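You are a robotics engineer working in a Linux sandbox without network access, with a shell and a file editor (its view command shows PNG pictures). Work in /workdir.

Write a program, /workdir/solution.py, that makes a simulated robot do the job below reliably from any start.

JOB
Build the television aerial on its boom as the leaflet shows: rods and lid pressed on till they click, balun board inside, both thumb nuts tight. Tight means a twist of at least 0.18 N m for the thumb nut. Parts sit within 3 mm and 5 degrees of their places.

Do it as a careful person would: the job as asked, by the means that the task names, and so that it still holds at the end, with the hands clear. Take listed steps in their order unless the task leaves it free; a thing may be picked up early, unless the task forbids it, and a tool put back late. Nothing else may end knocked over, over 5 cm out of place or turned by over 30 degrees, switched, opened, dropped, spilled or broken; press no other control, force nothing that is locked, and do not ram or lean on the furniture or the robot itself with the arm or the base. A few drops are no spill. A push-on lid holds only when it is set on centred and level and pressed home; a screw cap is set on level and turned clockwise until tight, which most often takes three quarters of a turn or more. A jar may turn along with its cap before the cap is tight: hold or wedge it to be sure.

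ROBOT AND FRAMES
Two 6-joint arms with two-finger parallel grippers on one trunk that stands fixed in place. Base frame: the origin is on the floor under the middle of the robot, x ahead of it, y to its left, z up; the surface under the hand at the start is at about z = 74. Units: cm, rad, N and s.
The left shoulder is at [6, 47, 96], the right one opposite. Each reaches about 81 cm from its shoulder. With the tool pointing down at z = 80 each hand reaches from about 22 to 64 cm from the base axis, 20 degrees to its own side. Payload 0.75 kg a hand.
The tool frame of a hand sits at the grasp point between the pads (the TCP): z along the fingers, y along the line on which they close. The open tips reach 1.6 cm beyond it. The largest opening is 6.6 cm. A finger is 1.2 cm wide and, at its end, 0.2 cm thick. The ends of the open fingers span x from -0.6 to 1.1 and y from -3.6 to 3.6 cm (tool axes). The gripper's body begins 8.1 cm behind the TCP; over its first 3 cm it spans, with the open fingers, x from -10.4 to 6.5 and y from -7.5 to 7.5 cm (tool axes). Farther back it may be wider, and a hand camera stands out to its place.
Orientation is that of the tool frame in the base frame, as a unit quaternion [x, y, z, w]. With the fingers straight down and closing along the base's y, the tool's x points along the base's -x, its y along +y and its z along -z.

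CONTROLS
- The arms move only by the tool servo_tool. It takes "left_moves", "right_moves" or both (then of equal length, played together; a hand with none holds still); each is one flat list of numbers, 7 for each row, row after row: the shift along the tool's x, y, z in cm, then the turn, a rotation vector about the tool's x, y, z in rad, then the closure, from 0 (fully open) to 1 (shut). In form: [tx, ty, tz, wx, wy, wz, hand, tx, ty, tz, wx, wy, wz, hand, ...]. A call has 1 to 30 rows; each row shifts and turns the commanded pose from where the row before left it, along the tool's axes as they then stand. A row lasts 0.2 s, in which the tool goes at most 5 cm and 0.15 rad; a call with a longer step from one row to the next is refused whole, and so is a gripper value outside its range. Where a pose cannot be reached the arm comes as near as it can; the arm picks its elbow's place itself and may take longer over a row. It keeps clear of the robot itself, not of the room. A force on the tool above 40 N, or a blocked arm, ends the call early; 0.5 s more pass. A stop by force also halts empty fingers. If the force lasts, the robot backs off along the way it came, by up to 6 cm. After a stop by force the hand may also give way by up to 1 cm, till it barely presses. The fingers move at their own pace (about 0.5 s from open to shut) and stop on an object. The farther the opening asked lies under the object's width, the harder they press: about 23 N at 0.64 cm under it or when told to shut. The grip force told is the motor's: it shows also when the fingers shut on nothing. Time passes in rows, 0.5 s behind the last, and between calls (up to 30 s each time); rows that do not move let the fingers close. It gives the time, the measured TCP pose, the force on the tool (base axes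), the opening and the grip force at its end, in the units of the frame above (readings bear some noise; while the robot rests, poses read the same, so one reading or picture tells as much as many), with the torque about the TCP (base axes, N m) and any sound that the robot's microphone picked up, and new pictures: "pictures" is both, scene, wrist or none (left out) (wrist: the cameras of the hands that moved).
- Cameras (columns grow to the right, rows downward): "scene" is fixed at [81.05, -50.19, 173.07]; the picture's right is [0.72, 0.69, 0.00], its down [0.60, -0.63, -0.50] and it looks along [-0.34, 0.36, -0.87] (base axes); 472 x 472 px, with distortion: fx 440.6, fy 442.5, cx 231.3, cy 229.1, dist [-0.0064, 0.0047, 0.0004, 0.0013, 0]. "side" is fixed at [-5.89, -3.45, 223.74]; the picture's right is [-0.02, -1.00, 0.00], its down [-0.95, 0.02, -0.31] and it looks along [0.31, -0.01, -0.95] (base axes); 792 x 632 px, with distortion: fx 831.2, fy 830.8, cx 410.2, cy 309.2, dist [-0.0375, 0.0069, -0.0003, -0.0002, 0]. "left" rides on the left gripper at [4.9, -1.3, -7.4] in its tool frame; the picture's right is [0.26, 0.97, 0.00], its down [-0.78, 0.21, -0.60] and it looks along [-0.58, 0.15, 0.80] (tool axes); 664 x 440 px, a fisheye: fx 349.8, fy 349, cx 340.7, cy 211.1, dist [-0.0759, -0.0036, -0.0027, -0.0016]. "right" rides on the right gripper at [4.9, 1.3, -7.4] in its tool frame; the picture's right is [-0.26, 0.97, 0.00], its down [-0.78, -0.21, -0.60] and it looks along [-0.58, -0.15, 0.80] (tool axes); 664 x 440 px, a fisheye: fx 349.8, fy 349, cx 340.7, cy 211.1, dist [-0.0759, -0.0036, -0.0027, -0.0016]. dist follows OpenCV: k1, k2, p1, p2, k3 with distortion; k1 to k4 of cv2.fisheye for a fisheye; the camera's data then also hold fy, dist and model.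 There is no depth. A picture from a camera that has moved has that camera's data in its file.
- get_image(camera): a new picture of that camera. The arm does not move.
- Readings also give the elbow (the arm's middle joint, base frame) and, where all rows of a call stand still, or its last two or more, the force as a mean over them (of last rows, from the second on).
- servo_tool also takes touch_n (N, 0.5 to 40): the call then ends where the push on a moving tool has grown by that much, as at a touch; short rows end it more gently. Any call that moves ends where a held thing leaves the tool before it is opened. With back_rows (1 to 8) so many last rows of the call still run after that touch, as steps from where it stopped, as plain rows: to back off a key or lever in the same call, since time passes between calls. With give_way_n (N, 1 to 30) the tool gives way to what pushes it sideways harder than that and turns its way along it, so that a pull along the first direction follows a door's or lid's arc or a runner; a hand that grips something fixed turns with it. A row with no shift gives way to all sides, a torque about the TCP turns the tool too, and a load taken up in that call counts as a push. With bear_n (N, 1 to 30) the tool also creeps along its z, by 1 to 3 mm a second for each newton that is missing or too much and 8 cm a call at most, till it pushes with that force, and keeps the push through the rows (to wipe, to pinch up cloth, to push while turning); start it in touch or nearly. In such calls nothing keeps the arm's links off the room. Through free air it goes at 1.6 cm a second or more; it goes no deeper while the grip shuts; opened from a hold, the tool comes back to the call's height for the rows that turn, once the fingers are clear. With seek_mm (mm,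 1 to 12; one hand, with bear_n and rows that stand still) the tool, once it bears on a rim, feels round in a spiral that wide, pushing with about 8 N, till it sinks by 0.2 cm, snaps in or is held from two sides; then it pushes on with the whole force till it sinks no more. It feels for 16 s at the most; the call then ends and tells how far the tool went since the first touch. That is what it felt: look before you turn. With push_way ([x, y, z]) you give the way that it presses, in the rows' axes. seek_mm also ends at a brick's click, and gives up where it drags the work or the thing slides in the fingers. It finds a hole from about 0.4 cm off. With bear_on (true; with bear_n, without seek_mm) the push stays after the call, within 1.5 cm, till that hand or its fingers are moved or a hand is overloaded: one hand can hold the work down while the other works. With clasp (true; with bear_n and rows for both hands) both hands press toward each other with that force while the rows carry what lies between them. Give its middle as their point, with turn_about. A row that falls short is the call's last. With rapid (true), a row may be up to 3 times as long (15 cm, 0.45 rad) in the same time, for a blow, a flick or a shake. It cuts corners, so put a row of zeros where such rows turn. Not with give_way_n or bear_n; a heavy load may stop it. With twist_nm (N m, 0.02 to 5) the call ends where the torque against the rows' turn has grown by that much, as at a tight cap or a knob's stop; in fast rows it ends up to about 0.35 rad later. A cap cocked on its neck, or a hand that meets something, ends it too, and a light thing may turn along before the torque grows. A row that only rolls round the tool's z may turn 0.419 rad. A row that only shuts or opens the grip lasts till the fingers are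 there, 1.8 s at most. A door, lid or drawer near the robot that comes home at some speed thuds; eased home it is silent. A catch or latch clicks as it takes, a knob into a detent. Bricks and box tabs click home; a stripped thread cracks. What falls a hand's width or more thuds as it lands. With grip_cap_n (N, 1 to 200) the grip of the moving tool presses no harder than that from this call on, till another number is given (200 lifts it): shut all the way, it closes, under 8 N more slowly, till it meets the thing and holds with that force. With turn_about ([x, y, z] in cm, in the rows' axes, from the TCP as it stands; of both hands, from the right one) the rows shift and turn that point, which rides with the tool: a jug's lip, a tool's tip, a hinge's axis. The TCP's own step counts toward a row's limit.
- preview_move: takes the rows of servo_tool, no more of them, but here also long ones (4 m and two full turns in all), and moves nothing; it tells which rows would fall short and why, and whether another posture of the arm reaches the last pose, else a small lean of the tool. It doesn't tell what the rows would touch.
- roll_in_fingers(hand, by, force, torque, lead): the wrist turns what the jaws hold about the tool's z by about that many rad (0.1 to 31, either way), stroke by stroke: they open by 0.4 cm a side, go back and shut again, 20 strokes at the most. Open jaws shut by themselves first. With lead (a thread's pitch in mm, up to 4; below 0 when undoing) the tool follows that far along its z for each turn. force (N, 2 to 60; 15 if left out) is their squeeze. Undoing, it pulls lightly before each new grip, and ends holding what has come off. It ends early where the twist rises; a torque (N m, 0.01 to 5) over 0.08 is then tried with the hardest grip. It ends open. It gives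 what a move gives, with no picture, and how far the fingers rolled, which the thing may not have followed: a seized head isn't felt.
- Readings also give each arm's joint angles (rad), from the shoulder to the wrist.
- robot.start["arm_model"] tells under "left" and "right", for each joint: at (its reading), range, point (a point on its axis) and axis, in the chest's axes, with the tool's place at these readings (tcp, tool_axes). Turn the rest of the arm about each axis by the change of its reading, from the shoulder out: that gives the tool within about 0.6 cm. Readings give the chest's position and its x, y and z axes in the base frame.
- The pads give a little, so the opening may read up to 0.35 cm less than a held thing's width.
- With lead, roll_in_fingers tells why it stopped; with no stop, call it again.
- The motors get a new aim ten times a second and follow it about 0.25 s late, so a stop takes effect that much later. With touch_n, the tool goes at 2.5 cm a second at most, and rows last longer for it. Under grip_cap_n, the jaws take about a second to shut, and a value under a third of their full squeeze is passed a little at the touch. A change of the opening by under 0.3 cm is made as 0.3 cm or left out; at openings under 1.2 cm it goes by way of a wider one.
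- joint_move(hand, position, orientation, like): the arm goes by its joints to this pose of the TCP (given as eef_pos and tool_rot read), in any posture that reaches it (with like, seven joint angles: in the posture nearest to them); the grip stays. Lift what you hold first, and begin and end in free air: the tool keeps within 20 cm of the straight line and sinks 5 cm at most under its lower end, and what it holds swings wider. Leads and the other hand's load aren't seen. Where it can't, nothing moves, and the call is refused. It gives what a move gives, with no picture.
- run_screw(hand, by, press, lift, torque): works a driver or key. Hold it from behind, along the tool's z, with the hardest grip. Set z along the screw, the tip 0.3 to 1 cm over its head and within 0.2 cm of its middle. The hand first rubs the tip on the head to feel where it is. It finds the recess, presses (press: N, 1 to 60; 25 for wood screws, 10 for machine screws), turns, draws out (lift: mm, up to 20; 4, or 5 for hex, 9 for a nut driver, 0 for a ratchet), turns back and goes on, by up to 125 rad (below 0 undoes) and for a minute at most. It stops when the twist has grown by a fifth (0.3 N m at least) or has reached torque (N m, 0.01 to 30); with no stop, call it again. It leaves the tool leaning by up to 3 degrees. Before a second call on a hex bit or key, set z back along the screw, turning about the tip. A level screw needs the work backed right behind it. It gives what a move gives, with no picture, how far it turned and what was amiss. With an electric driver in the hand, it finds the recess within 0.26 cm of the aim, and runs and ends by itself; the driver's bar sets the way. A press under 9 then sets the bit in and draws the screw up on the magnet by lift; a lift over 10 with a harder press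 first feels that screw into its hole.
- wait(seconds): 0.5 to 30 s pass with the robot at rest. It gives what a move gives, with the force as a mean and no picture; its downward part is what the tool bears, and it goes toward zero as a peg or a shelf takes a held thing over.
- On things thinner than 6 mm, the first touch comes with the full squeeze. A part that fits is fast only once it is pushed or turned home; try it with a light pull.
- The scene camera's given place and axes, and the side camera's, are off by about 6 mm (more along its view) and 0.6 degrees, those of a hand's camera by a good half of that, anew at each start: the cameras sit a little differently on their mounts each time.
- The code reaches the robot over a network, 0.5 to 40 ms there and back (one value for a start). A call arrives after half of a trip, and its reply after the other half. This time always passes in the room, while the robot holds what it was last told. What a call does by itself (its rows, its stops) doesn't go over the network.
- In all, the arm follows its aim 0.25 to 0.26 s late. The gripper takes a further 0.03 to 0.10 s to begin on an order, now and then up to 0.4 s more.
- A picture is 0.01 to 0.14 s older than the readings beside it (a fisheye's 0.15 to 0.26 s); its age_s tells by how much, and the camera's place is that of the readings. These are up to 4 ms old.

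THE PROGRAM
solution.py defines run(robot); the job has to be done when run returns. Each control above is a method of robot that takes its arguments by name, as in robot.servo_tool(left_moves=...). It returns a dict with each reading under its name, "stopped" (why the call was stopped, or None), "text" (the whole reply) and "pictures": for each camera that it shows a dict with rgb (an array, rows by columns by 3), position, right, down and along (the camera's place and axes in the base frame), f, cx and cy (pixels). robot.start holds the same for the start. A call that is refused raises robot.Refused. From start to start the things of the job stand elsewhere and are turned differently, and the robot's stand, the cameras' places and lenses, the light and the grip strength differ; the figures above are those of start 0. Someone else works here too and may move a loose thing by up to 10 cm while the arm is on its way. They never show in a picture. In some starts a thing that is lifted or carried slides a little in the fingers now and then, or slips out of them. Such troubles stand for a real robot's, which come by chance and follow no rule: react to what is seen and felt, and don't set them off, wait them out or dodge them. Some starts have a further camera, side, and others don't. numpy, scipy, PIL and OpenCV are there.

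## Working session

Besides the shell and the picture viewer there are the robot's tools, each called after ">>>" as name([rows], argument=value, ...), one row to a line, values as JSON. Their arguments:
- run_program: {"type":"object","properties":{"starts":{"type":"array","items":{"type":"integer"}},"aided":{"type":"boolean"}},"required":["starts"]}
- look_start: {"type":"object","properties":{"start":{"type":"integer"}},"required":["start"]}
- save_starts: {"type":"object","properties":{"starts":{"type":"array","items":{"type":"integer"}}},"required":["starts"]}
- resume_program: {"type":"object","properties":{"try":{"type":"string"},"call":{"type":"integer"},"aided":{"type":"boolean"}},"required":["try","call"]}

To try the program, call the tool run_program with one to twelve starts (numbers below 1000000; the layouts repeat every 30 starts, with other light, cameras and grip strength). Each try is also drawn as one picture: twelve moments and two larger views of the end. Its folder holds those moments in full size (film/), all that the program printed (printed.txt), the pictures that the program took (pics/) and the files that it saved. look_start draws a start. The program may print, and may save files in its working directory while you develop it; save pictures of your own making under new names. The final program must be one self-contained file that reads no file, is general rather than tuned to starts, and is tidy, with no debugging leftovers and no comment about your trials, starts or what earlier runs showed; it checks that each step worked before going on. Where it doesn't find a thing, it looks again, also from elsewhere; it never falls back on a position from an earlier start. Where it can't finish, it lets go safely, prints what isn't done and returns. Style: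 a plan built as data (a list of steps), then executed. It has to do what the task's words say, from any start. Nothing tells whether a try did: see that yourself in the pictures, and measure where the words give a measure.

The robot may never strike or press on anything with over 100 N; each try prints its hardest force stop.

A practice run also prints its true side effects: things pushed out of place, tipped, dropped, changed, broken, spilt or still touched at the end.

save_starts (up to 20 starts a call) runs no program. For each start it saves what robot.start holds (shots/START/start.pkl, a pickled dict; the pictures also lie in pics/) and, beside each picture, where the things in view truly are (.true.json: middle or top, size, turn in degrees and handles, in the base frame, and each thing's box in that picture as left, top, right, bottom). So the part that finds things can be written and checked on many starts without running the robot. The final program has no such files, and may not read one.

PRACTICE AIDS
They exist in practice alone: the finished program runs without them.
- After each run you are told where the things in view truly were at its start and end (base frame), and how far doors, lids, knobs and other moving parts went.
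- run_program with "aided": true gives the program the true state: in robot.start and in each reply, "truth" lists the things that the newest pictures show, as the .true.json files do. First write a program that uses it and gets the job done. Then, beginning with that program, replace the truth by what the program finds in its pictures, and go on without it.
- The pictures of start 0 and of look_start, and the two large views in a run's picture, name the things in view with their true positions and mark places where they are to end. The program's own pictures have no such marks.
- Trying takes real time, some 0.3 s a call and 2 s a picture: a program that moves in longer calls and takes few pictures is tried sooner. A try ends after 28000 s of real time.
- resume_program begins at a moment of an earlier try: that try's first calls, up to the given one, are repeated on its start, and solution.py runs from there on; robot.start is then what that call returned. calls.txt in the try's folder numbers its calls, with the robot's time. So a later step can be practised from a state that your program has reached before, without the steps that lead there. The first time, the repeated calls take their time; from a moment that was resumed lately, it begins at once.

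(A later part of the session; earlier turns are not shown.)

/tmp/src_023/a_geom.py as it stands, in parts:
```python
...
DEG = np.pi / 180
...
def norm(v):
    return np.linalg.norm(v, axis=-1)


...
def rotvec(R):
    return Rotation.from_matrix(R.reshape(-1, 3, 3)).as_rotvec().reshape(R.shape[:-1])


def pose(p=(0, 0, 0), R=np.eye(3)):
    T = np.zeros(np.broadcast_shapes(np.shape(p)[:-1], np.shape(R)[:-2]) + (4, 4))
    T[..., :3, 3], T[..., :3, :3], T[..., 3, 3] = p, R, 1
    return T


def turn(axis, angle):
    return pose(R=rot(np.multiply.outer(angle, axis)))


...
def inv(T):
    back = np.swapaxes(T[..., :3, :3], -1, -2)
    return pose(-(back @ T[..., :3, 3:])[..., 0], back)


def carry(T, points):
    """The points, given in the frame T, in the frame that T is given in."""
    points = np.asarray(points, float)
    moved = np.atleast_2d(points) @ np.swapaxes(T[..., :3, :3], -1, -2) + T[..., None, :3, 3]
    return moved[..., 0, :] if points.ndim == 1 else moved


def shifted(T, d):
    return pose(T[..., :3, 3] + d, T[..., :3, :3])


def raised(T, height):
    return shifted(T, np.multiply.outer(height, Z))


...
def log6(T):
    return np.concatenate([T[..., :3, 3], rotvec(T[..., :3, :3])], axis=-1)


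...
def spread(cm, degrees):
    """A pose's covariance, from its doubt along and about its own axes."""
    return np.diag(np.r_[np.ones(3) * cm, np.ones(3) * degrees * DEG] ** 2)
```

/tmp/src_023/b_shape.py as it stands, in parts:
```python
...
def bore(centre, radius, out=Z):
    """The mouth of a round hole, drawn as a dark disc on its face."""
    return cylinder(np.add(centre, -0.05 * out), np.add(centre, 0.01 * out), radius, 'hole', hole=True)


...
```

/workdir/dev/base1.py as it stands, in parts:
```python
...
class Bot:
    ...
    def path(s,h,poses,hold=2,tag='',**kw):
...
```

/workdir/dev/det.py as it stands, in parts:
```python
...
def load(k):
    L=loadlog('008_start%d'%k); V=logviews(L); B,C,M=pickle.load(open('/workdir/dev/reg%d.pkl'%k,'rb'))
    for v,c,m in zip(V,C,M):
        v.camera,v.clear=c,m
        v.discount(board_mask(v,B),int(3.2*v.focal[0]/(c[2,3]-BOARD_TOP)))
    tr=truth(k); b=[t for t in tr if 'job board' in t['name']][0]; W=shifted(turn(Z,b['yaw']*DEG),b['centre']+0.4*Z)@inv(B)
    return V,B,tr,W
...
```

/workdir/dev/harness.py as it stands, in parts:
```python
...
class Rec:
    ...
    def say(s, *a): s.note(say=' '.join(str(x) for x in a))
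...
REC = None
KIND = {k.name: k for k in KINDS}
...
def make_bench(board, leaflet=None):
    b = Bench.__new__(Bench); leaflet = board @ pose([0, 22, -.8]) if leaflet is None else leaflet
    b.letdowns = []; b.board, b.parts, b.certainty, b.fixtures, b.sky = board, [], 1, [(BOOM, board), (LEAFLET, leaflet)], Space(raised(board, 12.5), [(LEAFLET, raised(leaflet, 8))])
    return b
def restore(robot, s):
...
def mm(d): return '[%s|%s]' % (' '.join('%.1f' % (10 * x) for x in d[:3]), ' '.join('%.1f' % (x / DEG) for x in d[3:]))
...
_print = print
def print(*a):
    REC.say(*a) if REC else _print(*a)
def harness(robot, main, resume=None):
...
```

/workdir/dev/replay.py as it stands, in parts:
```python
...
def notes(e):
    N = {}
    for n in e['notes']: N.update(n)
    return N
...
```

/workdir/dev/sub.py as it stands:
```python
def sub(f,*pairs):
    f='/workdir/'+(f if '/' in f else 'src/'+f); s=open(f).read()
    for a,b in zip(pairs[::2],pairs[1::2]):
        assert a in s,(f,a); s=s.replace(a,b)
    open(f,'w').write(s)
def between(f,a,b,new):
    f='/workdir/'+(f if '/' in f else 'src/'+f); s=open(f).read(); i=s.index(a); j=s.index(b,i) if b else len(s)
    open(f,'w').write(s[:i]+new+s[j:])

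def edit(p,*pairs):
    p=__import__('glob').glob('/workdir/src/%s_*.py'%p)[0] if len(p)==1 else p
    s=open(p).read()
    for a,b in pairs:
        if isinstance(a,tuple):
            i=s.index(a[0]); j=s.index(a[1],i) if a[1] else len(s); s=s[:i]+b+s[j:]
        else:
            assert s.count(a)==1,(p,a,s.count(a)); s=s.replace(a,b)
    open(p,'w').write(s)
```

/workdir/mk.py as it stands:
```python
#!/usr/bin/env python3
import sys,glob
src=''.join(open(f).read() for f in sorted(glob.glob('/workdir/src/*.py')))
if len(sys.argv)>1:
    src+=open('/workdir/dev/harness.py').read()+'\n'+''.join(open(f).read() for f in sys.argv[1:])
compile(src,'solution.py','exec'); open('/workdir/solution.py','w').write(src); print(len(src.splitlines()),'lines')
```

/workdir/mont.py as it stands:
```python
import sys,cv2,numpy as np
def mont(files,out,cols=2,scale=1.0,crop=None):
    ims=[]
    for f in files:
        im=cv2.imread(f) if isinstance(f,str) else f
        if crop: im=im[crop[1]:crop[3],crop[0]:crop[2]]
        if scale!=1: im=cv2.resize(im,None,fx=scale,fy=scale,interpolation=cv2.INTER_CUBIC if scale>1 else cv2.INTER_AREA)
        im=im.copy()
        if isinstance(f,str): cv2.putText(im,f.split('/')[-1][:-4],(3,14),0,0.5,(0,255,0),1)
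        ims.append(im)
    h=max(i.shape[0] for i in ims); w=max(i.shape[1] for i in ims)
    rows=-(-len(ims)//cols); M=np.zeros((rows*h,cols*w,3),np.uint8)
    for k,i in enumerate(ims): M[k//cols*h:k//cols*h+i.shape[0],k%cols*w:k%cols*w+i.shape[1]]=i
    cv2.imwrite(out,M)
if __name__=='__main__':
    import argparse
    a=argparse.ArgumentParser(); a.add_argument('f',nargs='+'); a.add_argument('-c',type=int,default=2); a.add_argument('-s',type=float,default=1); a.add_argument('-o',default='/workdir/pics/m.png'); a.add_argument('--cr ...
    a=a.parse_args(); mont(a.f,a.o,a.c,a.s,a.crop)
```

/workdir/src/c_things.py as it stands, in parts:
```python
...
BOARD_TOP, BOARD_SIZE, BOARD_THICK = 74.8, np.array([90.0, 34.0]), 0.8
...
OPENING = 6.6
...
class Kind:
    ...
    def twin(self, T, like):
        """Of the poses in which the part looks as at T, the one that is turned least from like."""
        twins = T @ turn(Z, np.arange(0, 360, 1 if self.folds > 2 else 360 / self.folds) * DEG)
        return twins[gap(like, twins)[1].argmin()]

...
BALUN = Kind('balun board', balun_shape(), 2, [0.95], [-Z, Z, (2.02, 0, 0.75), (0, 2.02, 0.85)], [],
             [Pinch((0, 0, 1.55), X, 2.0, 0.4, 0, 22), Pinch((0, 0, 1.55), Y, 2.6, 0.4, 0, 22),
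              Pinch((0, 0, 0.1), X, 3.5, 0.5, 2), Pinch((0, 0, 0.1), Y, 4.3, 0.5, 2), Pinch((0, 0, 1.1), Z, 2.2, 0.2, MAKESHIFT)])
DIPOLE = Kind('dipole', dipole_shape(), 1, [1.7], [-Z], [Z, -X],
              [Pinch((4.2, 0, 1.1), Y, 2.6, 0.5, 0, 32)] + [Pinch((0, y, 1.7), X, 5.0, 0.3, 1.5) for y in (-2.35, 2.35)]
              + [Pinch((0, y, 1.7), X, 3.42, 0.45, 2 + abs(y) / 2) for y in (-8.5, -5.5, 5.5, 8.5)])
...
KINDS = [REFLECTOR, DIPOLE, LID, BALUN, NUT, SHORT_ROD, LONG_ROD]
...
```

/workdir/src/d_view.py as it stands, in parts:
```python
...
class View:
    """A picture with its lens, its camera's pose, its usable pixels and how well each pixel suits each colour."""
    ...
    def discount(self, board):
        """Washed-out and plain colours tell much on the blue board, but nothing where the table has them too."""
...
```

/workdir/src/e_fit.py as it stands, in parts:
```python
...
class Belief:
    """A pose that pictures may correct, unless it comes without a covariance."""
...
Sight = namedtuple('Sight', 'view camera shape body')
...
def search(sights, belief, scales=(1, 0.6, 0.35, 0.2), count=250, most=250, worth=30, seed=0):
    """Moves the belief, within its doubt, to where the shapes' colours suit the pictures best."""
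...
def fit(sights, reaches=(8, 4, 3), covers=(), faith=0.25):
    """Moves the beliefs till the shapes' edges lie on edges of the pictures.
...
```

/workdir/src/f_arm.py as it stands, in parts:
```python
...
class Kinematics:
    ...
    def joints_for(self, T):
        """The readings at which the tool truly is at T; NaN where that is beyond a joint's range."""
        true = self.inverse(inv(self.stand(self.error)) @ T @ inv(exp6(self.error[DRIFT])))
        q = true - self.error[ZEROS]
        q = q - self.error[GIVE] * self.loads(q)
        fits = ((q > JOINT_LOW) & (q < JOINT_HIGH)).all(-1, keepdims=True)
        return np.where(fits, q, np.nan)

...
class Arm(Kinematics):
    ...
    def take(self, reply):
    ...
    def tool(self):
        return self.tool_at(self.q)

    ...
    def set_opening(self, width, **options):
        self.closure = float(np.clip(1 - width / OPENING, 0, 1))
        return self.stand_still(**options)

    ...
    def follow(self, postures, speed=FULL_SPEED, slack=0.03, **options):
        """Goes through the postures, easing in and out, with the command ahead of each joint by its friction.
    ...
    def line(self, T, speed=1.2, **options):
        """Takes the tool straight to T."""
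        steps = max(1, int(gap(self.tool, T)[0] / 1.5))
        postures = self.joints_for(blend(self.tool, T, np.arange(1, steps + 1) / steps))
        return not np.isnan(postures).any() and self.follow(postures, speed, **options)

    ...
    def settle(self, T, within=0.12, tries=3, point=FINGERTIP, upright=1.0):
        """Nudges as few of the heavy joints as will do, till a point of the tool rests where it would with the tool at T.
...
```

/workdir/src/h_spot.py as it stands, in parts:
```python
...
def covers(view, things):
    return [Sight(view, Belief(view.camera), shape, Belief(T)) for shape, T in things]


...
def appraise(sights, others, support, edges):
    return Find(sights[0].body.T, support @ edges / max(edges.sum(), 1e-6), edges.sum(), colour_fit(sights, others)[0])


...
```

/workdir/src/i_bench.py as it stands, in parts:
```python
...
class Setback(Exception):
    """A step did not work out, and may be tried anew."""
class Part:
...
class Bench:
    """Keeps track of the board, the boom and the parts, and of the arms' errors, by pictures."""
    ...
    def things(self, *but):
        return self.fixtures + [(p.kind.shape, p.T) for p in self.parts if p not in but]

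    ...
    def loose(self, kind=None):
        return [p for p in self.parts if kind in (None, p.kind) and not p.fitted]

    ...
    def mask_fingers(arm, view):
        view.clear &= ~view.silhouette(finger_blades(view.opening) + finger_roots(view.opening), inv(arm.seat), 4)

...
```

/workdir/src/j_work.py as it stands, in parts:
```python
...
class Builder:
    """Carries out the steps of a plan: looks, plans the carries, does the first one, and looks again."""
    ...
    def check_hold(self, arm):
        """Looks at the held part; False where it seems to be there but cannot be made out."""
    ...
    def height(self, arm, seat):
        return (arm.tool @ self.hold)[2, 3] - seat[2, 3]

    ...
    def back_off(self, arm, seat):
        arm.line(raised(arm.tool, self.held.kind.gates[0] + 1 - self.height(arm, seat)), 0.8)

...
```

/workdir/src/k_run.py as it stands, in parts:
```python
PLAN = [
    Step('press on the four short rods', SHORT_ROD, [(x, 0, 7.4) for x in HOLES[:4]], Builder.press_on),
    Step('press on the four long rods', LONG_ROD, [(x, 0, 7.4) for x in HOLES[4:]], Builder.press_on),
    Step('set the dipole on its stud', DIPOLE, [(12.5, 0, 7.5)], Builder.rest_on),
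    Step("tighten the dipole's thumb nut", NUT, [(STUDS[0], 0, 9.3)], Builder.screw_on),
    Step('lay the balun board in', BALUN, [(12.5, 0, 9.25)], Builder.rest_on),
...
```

View /workdir/pics/m.png

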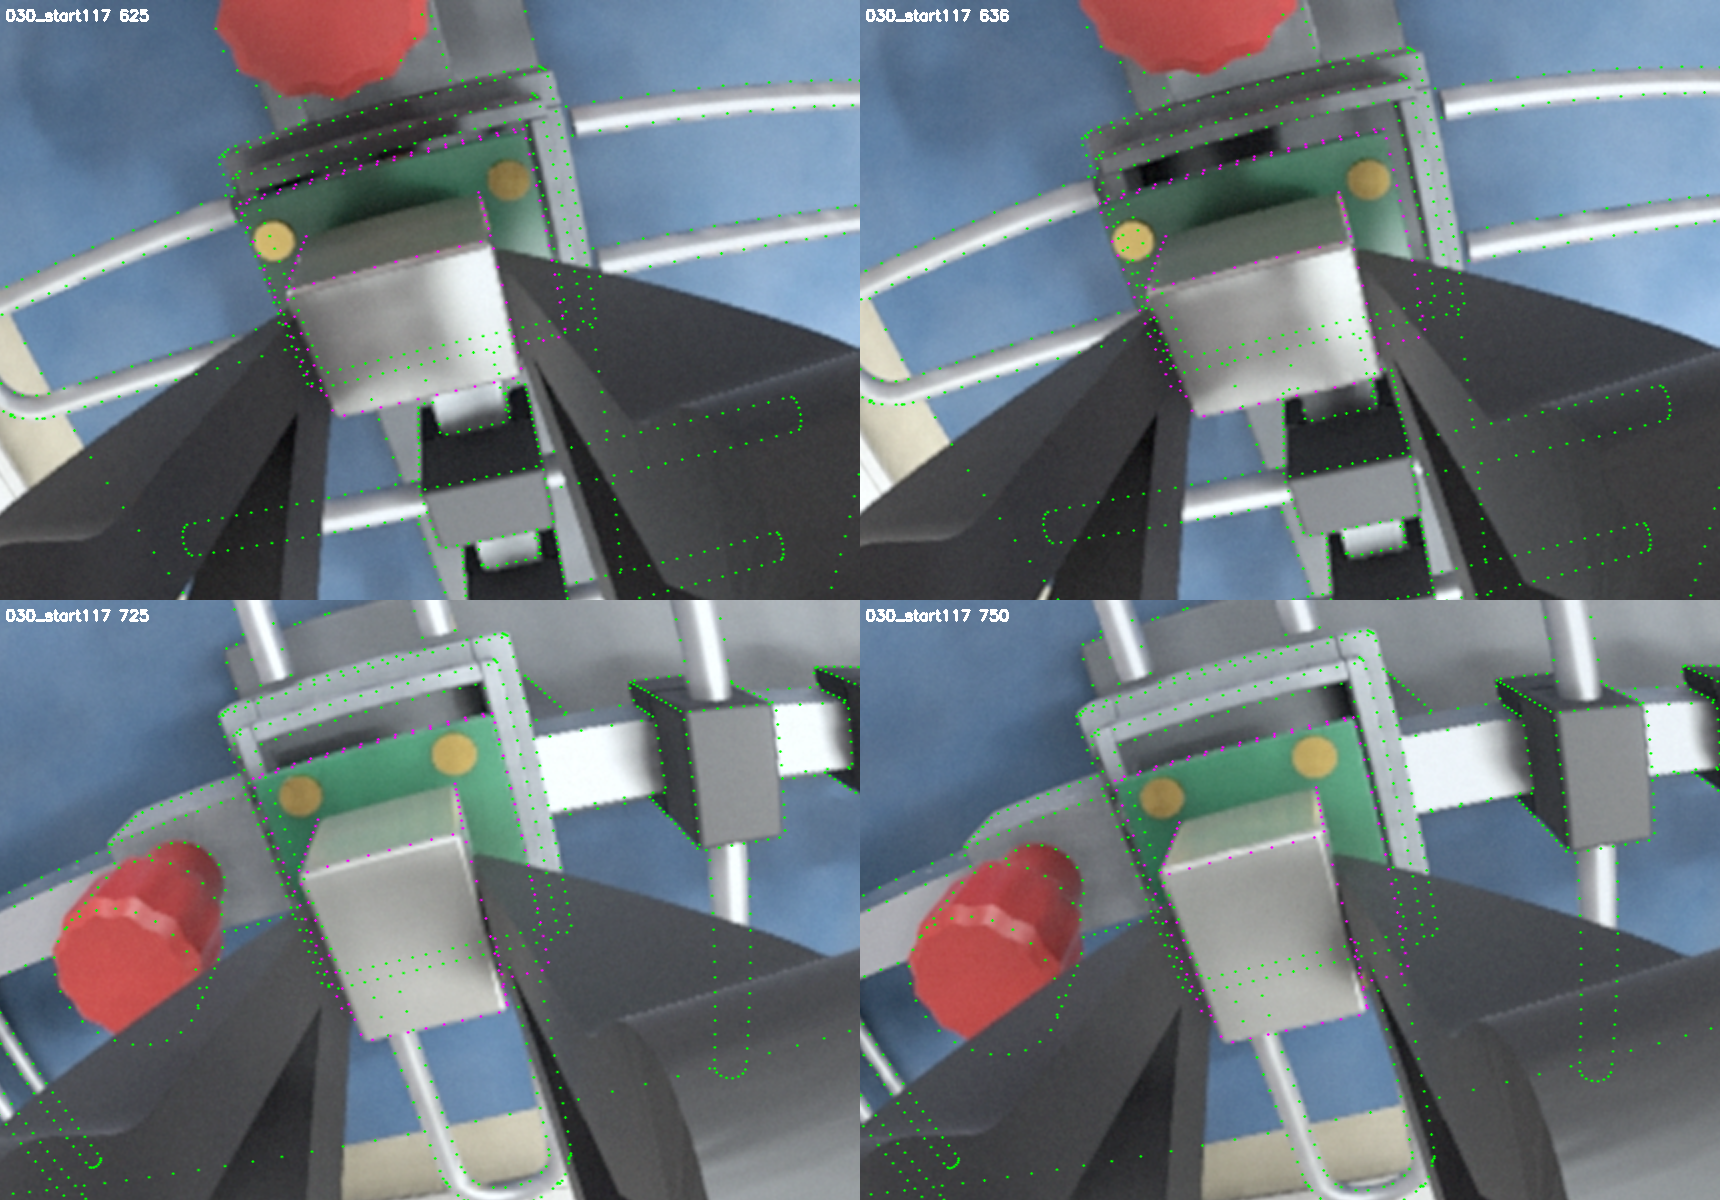

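```bash
cd /workdir && export OMP_NUM_THREADS=1 && cat > /tmp/h.py <<'EOF'
exec(open('/workdir/dev/lib.py').read())
run=sys.argv[1]; L=pickle.load(open('/workdir/runs/%s/log.pkl'%run,'rb')); S=pickle.load(open('/workdir/runs/%s/states.pkl'%run,'rb'))
for a in sys.argv[2:]:
    a,b=map(int,a.split('-'))
    k=min(k for k in S if k>a); B=restore(None,S[k]); arm=B.active; seat=B.bench.board@pose([12.5,0,9.25]); seat=BALUN.twin(seat,arm.tool@B.hold)
    for i in range(a,b):
        arm.take(L[i]['r']); d=inv(B.bench.board)@arm.tool@B.hold
        _print(i,L[i]['call'],len(L[i]['args'].get('right_moves',[]))//7,(10*(d[:3,3]-[12.5,0,9.25])).round(1),(rotvec((d@inv(inv(B.bench.board)@seat))[:3,:3])/DEG).round(1),arm.force)
    _print()
EOF
python3 /tmp/h.py 030_start117 625-636 725-737 750-759
cat > dev/seatoff.py <<'EOF'
# seatoff.py RUN... : the dipole's offset as seen while the balun or the lid is held over it
__name__='x'; exec(open('/workdir/dev/replay.py').read())
for run in sys.argv[1:]:
    L = pickle.load(open('/workdir/runs/%s/log.pkl' % run, 'rb')); out = []
    for i, e in enumerate(L):
        N = notes(e)
        if 'hold' in N and N['hold'][0] in ('balun board', 'lid') and 'camera' in N and norm(carry(inv(N['board']), N['camera'][:3, 3]) - [12.5, 0, 20]) < 9:
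            p = dict(e['r']['pictures'][N['view']]); p['rgb'] = cv2.imdecode(p['rgb'], 1); v = View(p); v.camera = N['camera']; v.opening = e['r'][N['view'] + '_width']
            class A: seat = N['seat']
            Bench.mask_fingers(A, v); v.discount(N['board'])
            bench = make_bench(N['board'], N['leaflet']); bench.parts = [Part(KIND[k], T) for k, T in N['things']]
            held = bench.loose(KIND[N['hold'][0]])[0]; held.T = v.camera @ inv(N['seat']) @ N['hold'][1]
            d = bench.loose(DIPOLE)[0]; seat = N['board'] @ pose([12.5, 0, 7.5])
            sights = [Sight(v, Belief(v.camera), DIPOLE.shape, Belief(seat, spread([.1, .1, .03], [.3, .3, 1])))]; others = covers(v, bench.things(d))
            f = appraise(sights, others, *fit(sights, (6, 4, 3), others, faith=.1))
            tr = [t for t in e['r'].get('truth') or [] if t['name'] == 'dipole']
            out.append('%d %s %s %.2f' % (i, N['hold'][0][:3], mm(log6(inv(seat) @ f.T)), f.support))
    _print(run, tr and tr[0]['centre'], *out, sep='\n    ')
EOF
python3 dev/seatoff.py 030_start117 030_start118 030_start119 030_start114 030_start112 027_start31 025_start37 028_start86
```

```text
625 servo_tool 1 [ 2.   0.4 19.9] [ 0.  -0.5 -0.2] [0.7 0.6 0.4]
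626 servo_tool 1 [ 1.3  0.5 12.5] [ 0.2 -0.3 -0.2] [1.5 0.  1.8]
627 joint_move 0 [ 0.7 -0.5 11.6] [-0.  -0.1 -0.1] [ 0.  -0.6  0. ]
628 joint_move 0 [ 0.7 -0.5 11.7] [-0.  -0.1 -0.1] [-0.3 -0.8 -0.5]
629 joint_move 0 [ 0.7 -0.5 11.7] [-0.  -0.1 -0.1] [-0.9 -0.2 -0.2]
630 servo_tool 5 [-1.1  1.9  9.2] [0.5 0.3 0.2] [ 0.1 -0.2 10.5]
631 servo_tool 16 [-1.   2.   9.4] [ 0.7  0.5 -0.1] [4.3 2.2 0.6]
632 servo_tool 1 [ 0.2 -0.6 11.1] [-0.1  0.1 -0.1] [-2.6 -0.8 -1.4]
633 servo_tool 4 [-1.1  1.3  8.9] [ 0.4  0.3 -0.1] [-0.8 -1.8 10.9]
634 servo_tool 14 [-1.4  2.8  9.2] [0.5 0.3 0.1] [4.3 3.6 2. ]
635 servo_tool 4 [-1.1  2.2 18.8] [ 0.5  0.3 -0.1] [ 0.  -0.4 -2.3]

725 servo_tool 1 [-0.9  1.2 22.2] [-0.   0.3 -0. ] [-0.1  0.2  1. ]
726 servo_tool 1 [-0.4  1.5 15.4] [ 0.  -0.  -0.1] [ 0.2 -0.4  1.3]
727 joint_move 0 [-1.1  1.1 14.6] [ 0.   0.2 -0.2] [3.7 2.2 1. ]
728 joint_move 0 [ 0.   0.8 13.8] [-0.1 -0.1  0.3] [-1.  -1.9 -0.5]
729 joint_move 0 [ 0.2 -0.1 13.8] [-0.3 -0.1  0.2] [ 0.8 -0.4 -1.1]
730 servo_tool 5 [-1.2  0.8  9.4] [0.  0.4 0.1] [-0.3 -0.9 10.2]
731 servo_tool 16 [-1.3  2.   9.3] [ 0.5  0.2 -0. ] [4.1 2.8 2.5]
732 servo_tool 1 [-0.5 -1.5 12.3] [-0.4 -0.1 -0.2] [-0.4 -0.1 -2.2]
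733 joint_move 0 [ 0.2  0.5 12.4] [ 0.  -0.2  0. ] [2.1 0.9 1.3]
734 servo_tool 5 [-1.   0.9  8.2] [ 0.4  0.2 -0.1] [ 0.6  0.  10.8]
735 servo_tool 14 [-1.6  1.2  8.7] [0.6 0.5 0.2] [3.9 3.1 0.6]
736 servo_tool 4 [-0.9  0.5 18.5] [ 0.5  0.6 -0.1] [-0.6 -0.9 -2.1]

750 servo_tool 1 [-0.1  2.4 19.5] [ 1.2  0.4 -0.3] [-0.3  0.5 -1.8]
751 servo_tool 1 [-0.6 -0.3 13.8] [-0.1  0.1 -0. ] [-4.7 -3.2 -0.7]
752 servo_tool 5 [-0.9  1.1  8.1] [ 0.3  0.2 -0. ] [-0.3  0.1  6.6]
753 servo_tool 14 [-1.2  1.6  8.3] [0.5 0.4 0.1] [ 2.6  1.9 -0.2]
754 servo_tool 1 [-0.  -0.3 11.1] [ 0.  -0.  -0.1] [ 0.  -0.5 -2.4]
755 servo_tool 4 [-1.4  1.1  8.4] [ 0.4  0.4 -0.1] [-1.7 -0.3  7.2]
756 servo_tool 14 [-0.1  0.3  3.2] [-0.2  0.1 -0.1] [ 4.2  2.4 -1.7]
757 servo_tool 1 [-1.3  0.6  3.1] [ 0.2  0.1 -0.1] [3.6 3.1 0.2]
758 servo_tool 4 [-0.6 -0.4  1.2] [ 0.1  0.1 -0. ] [ 0.7 -0.4  2. ]

030_start117
    [46.0, -21.6, 83.7]
    625 bal [-0.3 -0.9 -0.1|-0.0 -0.0 0.0] 0.81
    636 bal [-0.3 -0.9 -0.1|-0.0 -0.0 -0.0] 0.83
    647 bal [-0.3 -0.8 -0.1|0.0 -0.0 -0.0] 0.87
    659 bal [-0.5 -0.9 -0.1|0.1 -0.0 -0.0] 0.83
    673 bal [0.0 -0.3 0.1|0.1 -0.0 -0.1] 0.81
    686 bal [-0.5 -0.2 0.2|0.0 -0.1 -0.1] 0.83
    696 bal [-0.6 -0.2 0.1|0.0 -0.0 -0.1] 0.80
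    709 bal [-0.6 -0.3 0.1|0.0 -0.0 -0.1] 0.82
    725 bal [-0.2 -0.6 -0.1|0.0 0.0 -0.1] 0.81
    737 bal [-0.1 -0.7 -0.1|-0.0 0.0 -0.1] 0.82
    750 bal [-0.3 -0.7 -0.1|-0.0 0.0 -0.1] 0.80
    784 lid [0.2 -0.3 -0.0|-0.0 0.0 -0.1] 0.90
030_start118
    [46.1, -11.6, 83.7]
    612 bal [0.5 -0.3 0.0|-0.0 -0.0 0.0] 0.83
    655 lid [0.4 -0.1 -0.1|0.0 -0.0 0.0] 0.78
030_start119
    [46.0, -11.7, 83.7]
    547 bal [0.9 -0.7 -0.0|-0.0 0.0 0.0] 0.83
    580 lid [1.0 0.1 0.1|0.0 0.1 -0.2] 0.73
030_start114
    [46.0, -21.7, 83.7]
    597 bal [0.2 -0.2 -0.1|0.1 -0.0 0.1] 0.87
    636 lid [1.0 0.6 0.0|0.0 0.1 0.0] 0.80
030_start112
    [45.9, -21.7, 83.7]
    540 bal [0.5 -0.8 -0.2|-0.0 -0.0 0.2] 0.81
    568 lid [0.7 -0.6 -0.2|0.1 -0.0 0.2] 0.82
027_start31
    [46.0, -11.6, 83.7]
    561 bal [0.5 -0.2 -0.1|-0.0 -0.0 -0.1] 0.84
    575 bal [0.7 -0.1 -0.1|-0.1 -0.1 -0.1] 0.86
    583 bal [0.7 -0.1 -0.1|-0.0 -0.0 -0.2] 0.85
    591 bal [1.0 -0.1 -0.1|-0.0 -0.0 -0.1] 0.85
    606 bal [0.5 0.3 0.0|0.0 -0.0 -0.2] 0.83
    656 lid [0.8 0.5 0.0|0.1 0.0 -0.2] 0.73
025_start37
    [51.0, -21.7, 83.7]
    583 bal [0.7 -0.5 -0.1|0.0 -0.0 0.1] 0.86
    591 bal [0.9 -0.4 -0.1|0.0 -0.1 0.0] 0.85
    627 lid [0.5 0.2 0.0|0.1 0.1 -0.0] 0.77
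028_start86
    [46.0, -21.6, 83.7]
    596 bal [0.1 -0.1 -0.1|-0.1 -0.0 -0.1] 0.86
    610 bal [-0.2 -0.1 -0.1|-0.0 -0.1 -0.1] 0.83
    647 lid [-0.0 0.4 -0.0|0.1 0.0 -0.2] 0.80
```

```bash
cd /workdir && export OMP_NUM_THREADS=1 && python3 -c "
import pickle; S=pickle.load(open('runs/030_start117/states.pkl','rb')); print([(k,S[k]['at']) for k in S if 600<k<660])" && cat > dev/x_gate.py <<'EOF'
def variant(self, arm, T, seat, gate, how):
    above, below = raised(T, gate + 0.3), raised(T, gate - 0.55)
    def through(): return self.height(arm, seat) < gate - 0.3
    for k, radius in enumerate((0.15, 0.25)):
        if not (arm.line(above) and arm.settle(above, 0.09, 3, self.hold[:3, 3], 0.3)): return 'stop'
        arm.line(below, 0.4, slack=0.13)
        if through(): return 'direct%d' % k
        off = ((arm.tool @ self.hold)[:3, 3] - (T @ self.hold)[:3, 3]) * [1, 1, 0]
        circle = carry(turn(Z, np.arange(9) * np.pi / 4), radius * X)
        if how == 'A': arm.follow(arm.joints_for(shifted(below, np.vstack([circle, 0 * X]))), 0.8 * radius)
        if how == 'B': arm.follow(arm.joints_for(shifted(below, np.vstack([circle - off, 0 * X]))), 0.8 * radius)
        if how == 'C':
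            circle = carry(turn(Z, np.arange(9) * np.pi / 4), (radius + .1) * X)
            arm.follow(arm.joints_for(shifted(below, np.vstack([circle - off, 0 * X]))), 0.6 * radius)
        if through(): return 'circle%d' % k
    return 'no'
def main(b):
    arm = b.active; b.check_hold(arm)
    seat = BALUN.twin(b.bench.board @ pose([12.5, 0, 9.25]), arm.tool @ b.hold)
    for d in [(0, 0), (.2, 0), (-.2, 0), (0, .2), (0, -.2), (.17, .17), (-.17, -.17), (.17, -.17), (-.17, .17)]:
        out = []
        for how in 'ABC':
            S = shifted(seat, b.bench.board[:3, :3] @ np.r_[d, 0] + b.bench.board[:3, :3] @ [-.03, -.06, 0])
            out.append(how + ':' + variant(b, arm, S @ inv(b.hold), S, 0.95, how)); b.back_off(arm, S)
        b.check_hold(arm); _print(d, out)
def run(robot): harness(robot, main, ('030_start117', 624))
EOF
./mk.py dev/x_gate.py
```

```text
[(607, 'hold'), (611, 'advance'), (624, 'hold'), (635, 'hold'), (646, 'hold'), (658, 'hold')]
2411 lines
```

>>> resume_program(try="030_start117", call=624, aided=true)

```text
start 117: the program ran to its end; ended at 1588 s after 217 calls; force stops 0; side effects: aerial balun is still touched; picture: runs/031_start117/film.png
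truly, at the start (base frame, cm): dipole middle [53.2, 30.2, 76.2], turned 95.0 degrees; balun board middle [36.9, 32.7, 75.9], turned 37.0 degrees; reflector grid middle [49.0, -42.3, 80.2], turned -90.0 degrees; short director rod middle [33.8, 0.6, 75.7], turned -59.0 degrees; short director rod middle [32.0, -9.6, 75.7], turned -70.0 degrees; short director rod middle [30.8, -26.7, 75.7], turned 7.0 degrees; short director rod middle [30.8, -40.6, 75.7], turned 133.0 degrees; long director rod middle [60.1, 5.3, 75.7], turned 3.0 degrees; long director rod middle [55.0, -21.0, 75.7], turned 1.0 degrees; long director rod middle [62.0, -19.1, 75.7], turned -5.0 degrees; long director rod middle [57.4, -50.9, 75.7], turned -116.0 degrees; dipole lid middle [36.3, 16.2, 76.1], turned 51.0 degrees; thumb nut middle [33.0, -53.4, 75.5], turned -160.0 degrees; thumb nut middle [38.1, -28.9, 76.1], turned 150.0 degrees; aerial boom middle [46.0, -7.5, 80.0], turned -90.0 degrees; blue job board middle [46.0, -7.5, 74.4], turned -90.0 degrees
truly, at the end (base frame, cm): dipole middle [46.0, -21.5, 83.7], turned -90.0 degrees; balun board middle [46.1, -19.7, 87.2], turned 90.0 degrees; reflector grid middle [49.0, -42.3, 80.2], turned -90.0 degrees; short director rod middle [46.0, 8.8, 83.9], turned 90.0 degrees; short director rod middle [46.0, 4.2, 83.9], turned 90.0 degrees; short director rod middle [46.0, 18.0, 83.9], turned 90.0 degrees; short director rod middle [46.0, 13.4, 83.9], turned 90.0 degrees; long director rod middle [46.0, -9.6, 83.9], turned 90.0 degrees; long director rod middle [46.0, -5.0, 83.9], turned 90.0 degrees; long director rod middle [46.0, -0.4, 83.9], turned 90.0 degrees; long director rod middle [46.0, -14.2, 83.9], turned 90.0 degrees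; dipole lid middle [36.3, 16.2, 76.1], turned 51.0 degrees; thumb nut middle [33.1, -53.6, 75.5], turned -161.0 degrees; thumb nut middle [46.0, -24.5, 85.8], turned 55.0 degrees; aerial boom middle [46.0, -7.5, 80.0], turned -90.0 degrees; blue job board middle [46.0, -7.5, 74.4], turned -90.0 degrees
(0, 0) ['A:direct1', 'B:direct0', 'C:direct0']
(0.2, 0) ['A:no', 'B:circle0', 'C:circle0']
(-0.2, 0) ['A:no', 'B:no', 'C:no']
(0, 0.2) ['A:no', 'B:no', 'C:circle1']
(0, -0.2) ['A:direct0', 'B:circle0', 'C:circle0']
(0.17, 0.17) ['A:no', 'B:no', 'C:circle1']
(-0.17, -0.17) ['A:no', 'B:circle0', 'C:circle0']
(0.17, -0.17) ['A:direct0', 'B:circle0', 'C:circle0']
(-0.17, 0.17) ['A:no', 'B:circle1', 'C:no']
```

```bash
cd /workdir && export OMP_NUM_THREADS=1 && python3 - <<'EOF'
import sys; sys.path.append('dev')
from sub import edit
edit('j', ("""        for radius in (0.15, 0.25):
""", """        for radius in (0.22, 0.35):
"""),
("""                circle = carry(turn(Z, np.arange(9) * np.pi / 4), radius * X)
                arm.follow(arm.joints_for(shifted(below, np.vstack([circle, 0 * X]))), 0.8 * radius)
""", """                yielded = (arm.tool @ self.hold - T @ self.hold)[:3, 3] * [1, 1, 0]
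                circle = carry(turn(Z, np.arange(9) * np.pi / 4), radius * X) - yielded
                arm.follow(arm.joints_for(shifted(below, np.vstack([circle, 0 * X]))), 0.5 * radius)
"""))
edit('k', ("[(12.5, 0, 7.5)]", "[(12.55, 0, 7.5)]"), ("[(12.5, 0, 9.25)]", "[(12.55, 0, 9.25)]"), ("[(12.5, 0, 9.6)]", "[(12.55, 0, 9.6)]"))
edit('c', ("bore((4.5, 0, 1.8), 0.33)", "bore((4.45, 0, 1.8), 0.33)"))
EOF
grep -h "FITTED" runs/0{27,28,30}*/trace.txt | awk '{print}' | head -0; python3 - <<'EOF'
import glob,re,collections,numpy as np
D=collections.defaultdict(list)
for f in sorted(glob.glob('/workdir/runs/0*_start*/trace.txt')):
    if int(f[14:17]) not in (25,27,28,30): continue
    kind=None
    for l in open(f):
        m=re.search(r'PICK (\w+)',l)
        if m: kind=m.group(1)
        if 'FITTED' in l and (kind!='reflector' or f[14:17]=='030'): D[kind].append([float(x) for x in re.findall(r'-?\d+\.\d*',l.split('FITTED')[1])])
for k,v in D.items(): v=np.array(v); print(k,len(v),v.mean(0).round(2),'\n   sd',v.std(0).round(2),'min',v.min(0)[6:])
EOF
awk '$1>=625 && $1<=655' runs/030_start114/trace.txt | cut -c1-170;  awk '$1>=290 && $1<=310' runs/030_start114/trace.txt | cut -c1-170
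```

```text
short 80 [-2.3000e-01  1.4000e-01 -1.2000e-01  7.0000e-02  4.1000e-01  8.0000e-02
  9.3000e-01  1.2673e+02  9.5000e-01] 
   sd [0.28 0.18 0.29 0.18 0.59 0.17 0.04 4.93 0.02] min [  0.81 108.09   0.83]
long 79 [ 3.9000e-01  3.0000e-02 -3.0000e-01  3.0000e-02  4.0000e-02  2.0000e-02
  9.0000e-01  1.3307e+02  9.0000e-01] 
   sd [0.37 0.35 0.51 0.35 0.72 0.17 0.04 7.26 0.06] min [  0.77 113.53   0.7 ]
dipole 19 [-6.0000e-02  2.3000e-01  4.4000e-01  2.4000e-01 -6.0000e-02  3.0000e-02
  9.0000e-01  3.5793e+02  9.5000e-01] 
   sd [5.200e-01 3.100e-01 2.700e-01 2.200e-01 3.800e-01 1.300e-01 4.000e-02
 6.467e+01 6.000e-02] min [  0.76 228.23   0.7 ]
thumb 37 [ 8.100e-01  6.900e-01  1.080e+00 -8.900e-01  5.100e-01  1.000e-02
  8.500e-01  6.171e+01  9.300e-01] 
   sd [0.38 0.25 0.31 0.42 0.57 0.08 0.07 1.42 0.06] min [ 0.59 58.53  0.71]
balun 19 [-1.900e-01  2.600e-01  5.300e-01  1.800e-01  4.000e-02 -5.000e-02
  9.000e-01  8.017e+01  7.100e-01] 
   sd [0.31 0.6  0.34 0.45 0.38 0.21 0.04 6.16 0.11] min [ 0.82 67.69  0.53]
lid 19 [ 9.0000e-02 -8.0000e-02  9.1000e-01 -1.4000e-01  4.0000e-01 -3.0000e-02
  9.9000e-01  1.3478e+02  9.8000e-01] 
   sd [6.300e-01 3.900e-01 2.800e-01 4.100e-01 9.200e-01 1.600e-01 1.000e-02
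 1.077e+01 2.000e-02] min [  0.96 104.49   0.92]
reflector 5 [ 6.0000e-02 -2.0000e-02  2.4000e-01  1.8000e-01 -2.0000e-01  0.0000e+00
  7.9000e-01  2.8453e+02  9.4000e-01] 
   sd [0.22 0.22 0.17 0.12 0.06 0.13 0.01 4.22 0.01] min [  0.77 277.14   0.93]
627 1249 PICK lid right at [33. -2.] lean 0 0 w 5.8 to [ 46. -20.  84.]
630 1261   exact True [0.3 -0.3 -1.1|-0.0 0.7 -0.2] sup 0.98 fill 0.98 n 118
636 1274   hold [0.3 0.1 0.6|0.0 -0.2 0.1] sup 0.99 fill 0.96 n 160 w 5.68
639 1278 gate 3 [-0.0 1.1 2.4|0.4 0.2 -0.1] [-1.7 -0.7  4.3]
640 1279 press 6 [0.2 0.9 2.0|0.2 0.1 -0.1] [-1.21, -1.02, 7.63]
641 1280 SOUND heard snap
641 1280 press 14 [0.5 0.6 0.6|-0.1 0.1 -0.2] [-2.15, -2.41, 16.21]
645 1285 FITTED [0.4 0.6 1.1|-0.5 -0.0 -0.2] [  0.98 133.26   0.96]
645 1285 PICK reflector right at [ 49. -40.] lean 0 0 w 1.8 to [ 47. -28.  78.]
647 1291   exact False [0.0 0.0 0.0|0.0 0.0 0.0] sup 0.26 fill 0.59 n 272
647 1291 set the reflector on its stud: the reflector is not where it lay
651 1302 stock 14
651 1302 PICK reflector right at [ 44. -40.] lean 0 0 w 1.8 to [ 47. -28.  78.]
653 1312   exact True [-0.8 -0.8 0.1|-0.1 0.4 0.0] sup 0.76 fill 0.96 n 264
299 624   hold [0.1 0.1 -0.3|0.1 1.4 0.3] sup 0.83 fill 0.94 n 177 w 2.52
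307 643 stock 14
307 643 PICK thumb nut right at [ 31. -30.] lean 9 9 w 2.56 to [ 34. -13.  76.]
309 653   exact True [0.9 -0.1 -0.3|0.3 -0.1 0.1] sup 0.86 fill 0.96 n 62
```

```bash
cd /workdir && export OMP_NUM_THREADS=1 && cat > dev/x_chaos.py <<'EOF'
# full job, with parts let fall near their seats now and then
_carry_over = Builder.carry_over
def carry_over(self, arm, target, offset):
    kind = self.held.kind
    if target[2, 3] > BOARD_TOP + 3 and carry(inv(self.bench.board), target[:3, 3])[1] ** 2 < .01 and CHAOS.get(kind, 0) > 0:
        CHAOS[kind] -= 1
        if CHAOS[kind] == 0:
            d = np.r_[RND.normal(size=2) * RND.choice([.3, 2.5]), RND.uniform(1.5, 4)]
            _carry_over(self, arm, target, offset + d); REC.say('DROP', kind.name, d)
            arm.set_opening(OPENING); arm.line(raised(arm.tool, 5), 3); arm.set_opening(0)
            raise Setback('dropped on purpose')
    return _carry_over(self, arm, target, offset)
Builder.carry_over = carry_over
_run = run
def main(robot):
    global CHAOS, RND
    RND = np.random.default_rng(int(abs(sum(robot.start['left_eef_pos'])) * 100)); robot.limit = 3200
    CHAOS = {KINDS[k]: int(RND.integers(1, 1 + sum(len(s.seats) for s in PLAN if s.kind is KINDS[k]))) for k in RND.choice(7, 4, replace=False)}
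    _run(robot)
def run(robot): harness(robot, main)
EOF
./mk.py dev/x_chaos.py; cp -r src old/src_032
```

```text
2406 lines
```

>>> run_program(starts=[125,128,133,139], aided=true)

```text
start 125: the program ran to its end; ended at 3178 s after 1123 calls; force stops 0; side effects: none; picture: runs/032_start125/film.png
truly, at the start (base frame, cm): dipole middle [51.9, 25.9, 76.2], turned 92.0 degrees; balun board middle [38.0, 6.2, 75.9], turned -162.0 degrees; reflector grid middle [49.0, -42.3, 80.2], turned -90.0 degrees; short director rod middle [32.9, 18.5, 75.7], turned -176.0 degrees; short director rod middle [31.5, -17.0, 75.7], turned 82.0 degrees; short director rod middle [30.9, -31.1, 75.7], turned -38.0 degrees; short director rod middle [30.9, -53.1, 75.6], turned -90.0 degrees; long director rod middle [59.7, 12.5, 76.3], turned 0.0 degrees; long director rod middle [55.3, 11.7, 75.7], turned -9.0 degrees; long director rod middle [55.7, -20.0, 75.7], turned -4.0 degrees; long director rod middle [59.2, -49.1, 75.7], turned -93.0 degrees; dipole lid middle [47.5, 34.2, 76.1], turned -90.0 degrees; thumb nut middle [38.9, -22.1, 76.1], turned 44.0 degrees; thumb nut middle [40.4, -49.9, 76.1], turned 70.0 degrees; aerial boom middle [46.0, -7.5, 80.0], turned -90.0 degrees; blue job board middle [46.0, -7.5, 74.4], turned -90.0 degrees
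truly, at the end (base frame, cm): dipole middle [46.0, -21.6, 83.7], turned -90.0 degrees; balun board middle [46.1, -19.9, 85.2], turned 90.0 degrees; reflector grid middle [41.0, 23.7, 80.2], turned -105.0 degrees; short director rod middle [46.0, 8.8, 83.9], turned 90.0 degrees; short director rod middle [46.0, 13.4, 83.9], turned 90.0 degrees; short director rod middle [46.0, 4.2, 83.9], turned 90.0 degrees; short director rod middle [46.0, 18.0, 83.9], turned -90.0 degrees; long director rod middle [46.0, -9.6, 83.9], turned -90.0 degrees; long director rod middle [46.0, -14.2, 83.9], turned 90.0 degrees; long director rod middle [46.0, -5.0, 83.9], turned 90.0 degrees; long director rod middle [46.0, -0.4, 83.9], turned -90.0 degrees; dipole lid middle [47.5, 34.2, 76.1], turned -90.0 degrees; thumb nut middle [46.0, -24.5, 85.8], turned 68.0 degrees; thumb nut middle [40.6, -49.7, 76.1], turned 48.0 degrees
truly, parts that move: brown mailer right inner wall turns from 90 (shut) to 0 (open) degrees: 0 at the start, 0 to 0 on the way, 0 at the end

start 128: the program ran to its end; ended at 1742 s after 858 calls; force stops 0; side effects: none; picture: runs/032_start128/film.png
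truly, at the start (base frame, cm): dipole middle [60.9, 34.5, 76.2], turned 79.0 degrees; balun board middle [37.4, 10.8, 75.9], turned -18.0 degrees; reflector grid middle [49.0, -37.3, 80.2], turned -90.0 degrees; short director rod middle [32.3, 16.5, 76.3], turned 0.0 degrees; short director rod middle [32.3, 0.0, 76.3], turned 0.0 degrees; short director rod middle [32.2, -29.2, 75.7], turned -4.0 degrees; short director rod middle [37.5, -43.0, 76.3], turned 90.0 degrees; long director rod middle [59.7, 17.5, 76.3], turned 0.0 degrees; long director rod middle [57.5, -7.9, 75.7], turned -37.0 degrees; long director rod middle [59.6, -27.5, 75.7], turned -83.0 degrees; long director rod middle [54.0, -43.0, 76.3], turned 90.0 degrees; dipole lid middle [32.8, 32.6, 76.1], turned 47.0 degrees; thumb nut middle [55.1, -47.4, 76.1], turned -51.0 degrees; thumb nut middle [37.1, -22.1, 76.1], turned 153.0 degrees; aerial boom middle [46.0, -2.5, 80.0], turned -90.0 degrees; blue job board middle [46.0, -2.5, 74.4], turned -90.0 degrees
truly, at the end (base frame, cm): dipole middle [45.9, -16.7, 83.7], turned -90.0 degrees; balun board middle [45.9, -15.1, 85.2], turned 90.0 degrees; reflector grid middle [45.9, -26.0, 83.5], turned -90.0 degrees; short director rod middle [46.0, 18.4, 83.9], turned -90.0 degrees; short director rod middle [46.0, 13.8, 83.9], turned 90.0 degrees; short director rod middle [46.0, 23.0, 83.9], turned 90.0 degrees; short director rod middle [46.0, 9.2, 83.9], turned 90.0 degrees; long director rod middle [46.0, -9.2, 83.9], turned -90.0 degrees; long director rod middle [46.0, 0.0, 83.9], turned 90.0 degrees; long director rod middle [46.0, -4.6, 83.9], turned 90.0 degrees; long director rod middle [46.0, 4.6, 83.9], turned -90.0 degrees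; dipole lid middle [45.9, -15.1, 85.7], turned -90.0 degrees; thumb nut middle [45.9, -19.5, 85.8], turned 84.0 degrees; thumb nut middle [45.9, -28.2, 85.8], turned 138.0 degrees

start 133: the program ran to its end; ended at 1695 s after 737 calls; force stops 0; side effects: none; picture: runs/032_start133/film.png
truly, at the start (base frame, cm): dipole middle [50.1, 31.6, 76.2], turned 118.0 degrees; balun board middle [28.5, 9.5, 75.8], turned -67.0 degrees; reflector grid middle [49.0, -42.3, 80.2], turned -90.0 degrees; short director rod middle [36.2, 12.4, 75.7], turned -175.0 degrees; short director rod middle [31.5, -9.8, 75.7], turned 111.0 degrees; short director rod middle [30.3, -28.5, 75.7], turned 168.0 degrees; short director rod middle [33.2, -53.1, 75.6], turned -90.0 degrees; long director rod middle [55.2, 13.3, 75.7], turned 24.0 degrees; long director rod middle [59.7, -5.5, 76.3], turned 0.0 degrees; long director rod middle [62.3, -23.5, 75.7], turned -1.0 degrees; long director rod middle [54.0, -48.0, 76.3], turned 90.0 degrees; dipole lid middle [37.0, -1.0, 76.1], turned -114.0 degrees; thumb nut middle [30.6, -42.3, 76.1], turned 72.0 degrees; thumb nut middle [47.5, -54.6, 75.3], turned -71.0 degrees; aerial boom middle [46.0, -7.5, 80.0], turned -90.0 degrees; blue job board middle [46.0, -7.5, 74.4], turned -90.0 degrees
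truly, at the end (base frame, cm): dipole middle [46.0, -21.6, 83.7], turned -90.0 degrees; balun board middle [46.1, -20.1, 85.2], turned -90.0 degrees; reflector grid middle [46.0, -30.9, 84.5], turned -90.0 degrees; short director rod middle [46.0, 18.0, 83.9], turned 90.0 degrees; short director rod middle [46.0, 8.8, 83.9], turned 90.0 degrees; short director rod middle [46.0, 4.2, 83.9], turned 90.0 degrees; short director rod middle [46.0, 13.4, 83.9], turned 90.0 degrees; long director rod middle [46.0, -9.6, 83.9], turned 90.0 degrees; long director rod middle [46.0, -5.0, 83.9], turned -90.0 degrees; long director rod middle [46.0, -0.4, 83.9], turned 90.0 degrees; long director rod middle [46.0, -14.2, 83.9], turned 90.0 degrees; dipole lid middle [46.0, -20.0, 85.7], turned -90.0 degrees; thumb nut middle [46.0, -24.5, 85.8], turned 40.0 degrees; thumb nut middle [47.5, -54.6, 75.3], turned -71.0 degrees

start 139: the program ran to its end; ended at 2111 s after 951 calls; force stops 0; side effects: none; picture: runs/032_start139/film.png
truly, at the start (base frame, cm): dipole middle [50.5, 21.9, 76.2], turned -90.0 degrees; balun board middle [51.8, 30.8, 75.9], turned 170.0 degrees; reflector grid middle [49.0, -47.3, 80.2], turned -90.0 degrees; short director rod middle [30.4, 26.4, 75.7], turned 28.0 degrees; short director rod middle [36.8, -11.4, 75.7], turned -158.0 degrees; short director rod middle [29.5, -26.1, 75.7], turned 104.0 degrees; short director rod middle [29.2, -55.8, 75.7], turned 91.0 degrees; long director rod middle [64.2, 14.2, 75.5], turned 0.0 degrees; long director rod middle [57.4, -4.7, 75.7], turned 18.0 degrees; long director rod middle [55.4, -25.3, 75.7], turned 172.0 degrees; long director rod middle [54.0, -53.0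, 76.3], turned 90.0 degrees; dipole lid middle [41.6, 32.8, 76.1], turned -102.0 degrees; thumb nut middle [36.7, -55.4, 76.1], turned 106.0 degrees; thumb nut middle [41.6, -59.0, 75.5], turned -115.0 degrees; aerial boom middle [46.0, -12.5, 80.0], turned -90.0 degrees; blue job board middle [46.0, -12.5, 74.4], turned -90.0 degrees
truly, at the end (base frame, cm): dipole middle [46.1, -26.6, 83.7], turned -90.0 degrees; balun board middle [46.0, -25.0, 85.2], turned 90.0 degrees; reflector grid middle [51.5, -42.7, 78.1], turned 35.0 degrees; short director rod middle [46.0, 13.0, 83.9], turned 90.0 degrees; short director rod middle [46.0, 8.4, 83.9], turned 90.0 degrees; short director rod middle [46.0, -0.8, 83.9], turned -90.0 degrees; short director rod middle [46.0, 3.8, 83.9], turned 90.0 degrees; long director rod middle [46.0, -5.4, 83.9], turned 90.0 degrees; long director rod middle [46.1, -14.6, 83.9], turned 90.0 degrees; long director rod middle [46.1, -10.0, 83.9], turned 90.0 degrees; long director rod middle [46.1, -19.2, 83.9], turned 90.0 degrees; dipole lid middle [46.1, -25.0, 85.7], turned -90.0 degrees; thumb nut middle [36.7, -55.3, 76.1], turned 106.0 degrees; thumb nut middle [46.1, -29.5, 85.8], turned 77.0 degrees; grey remote control middle [60.0, 63.4, 74.9], turned -86.0 degrees
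truly, parts that move: brown mailer right inner wall turns from 90 (shut) to 0 (open) degrees: 0 at the start, 0 to 0 on the way, 0 at the end
```

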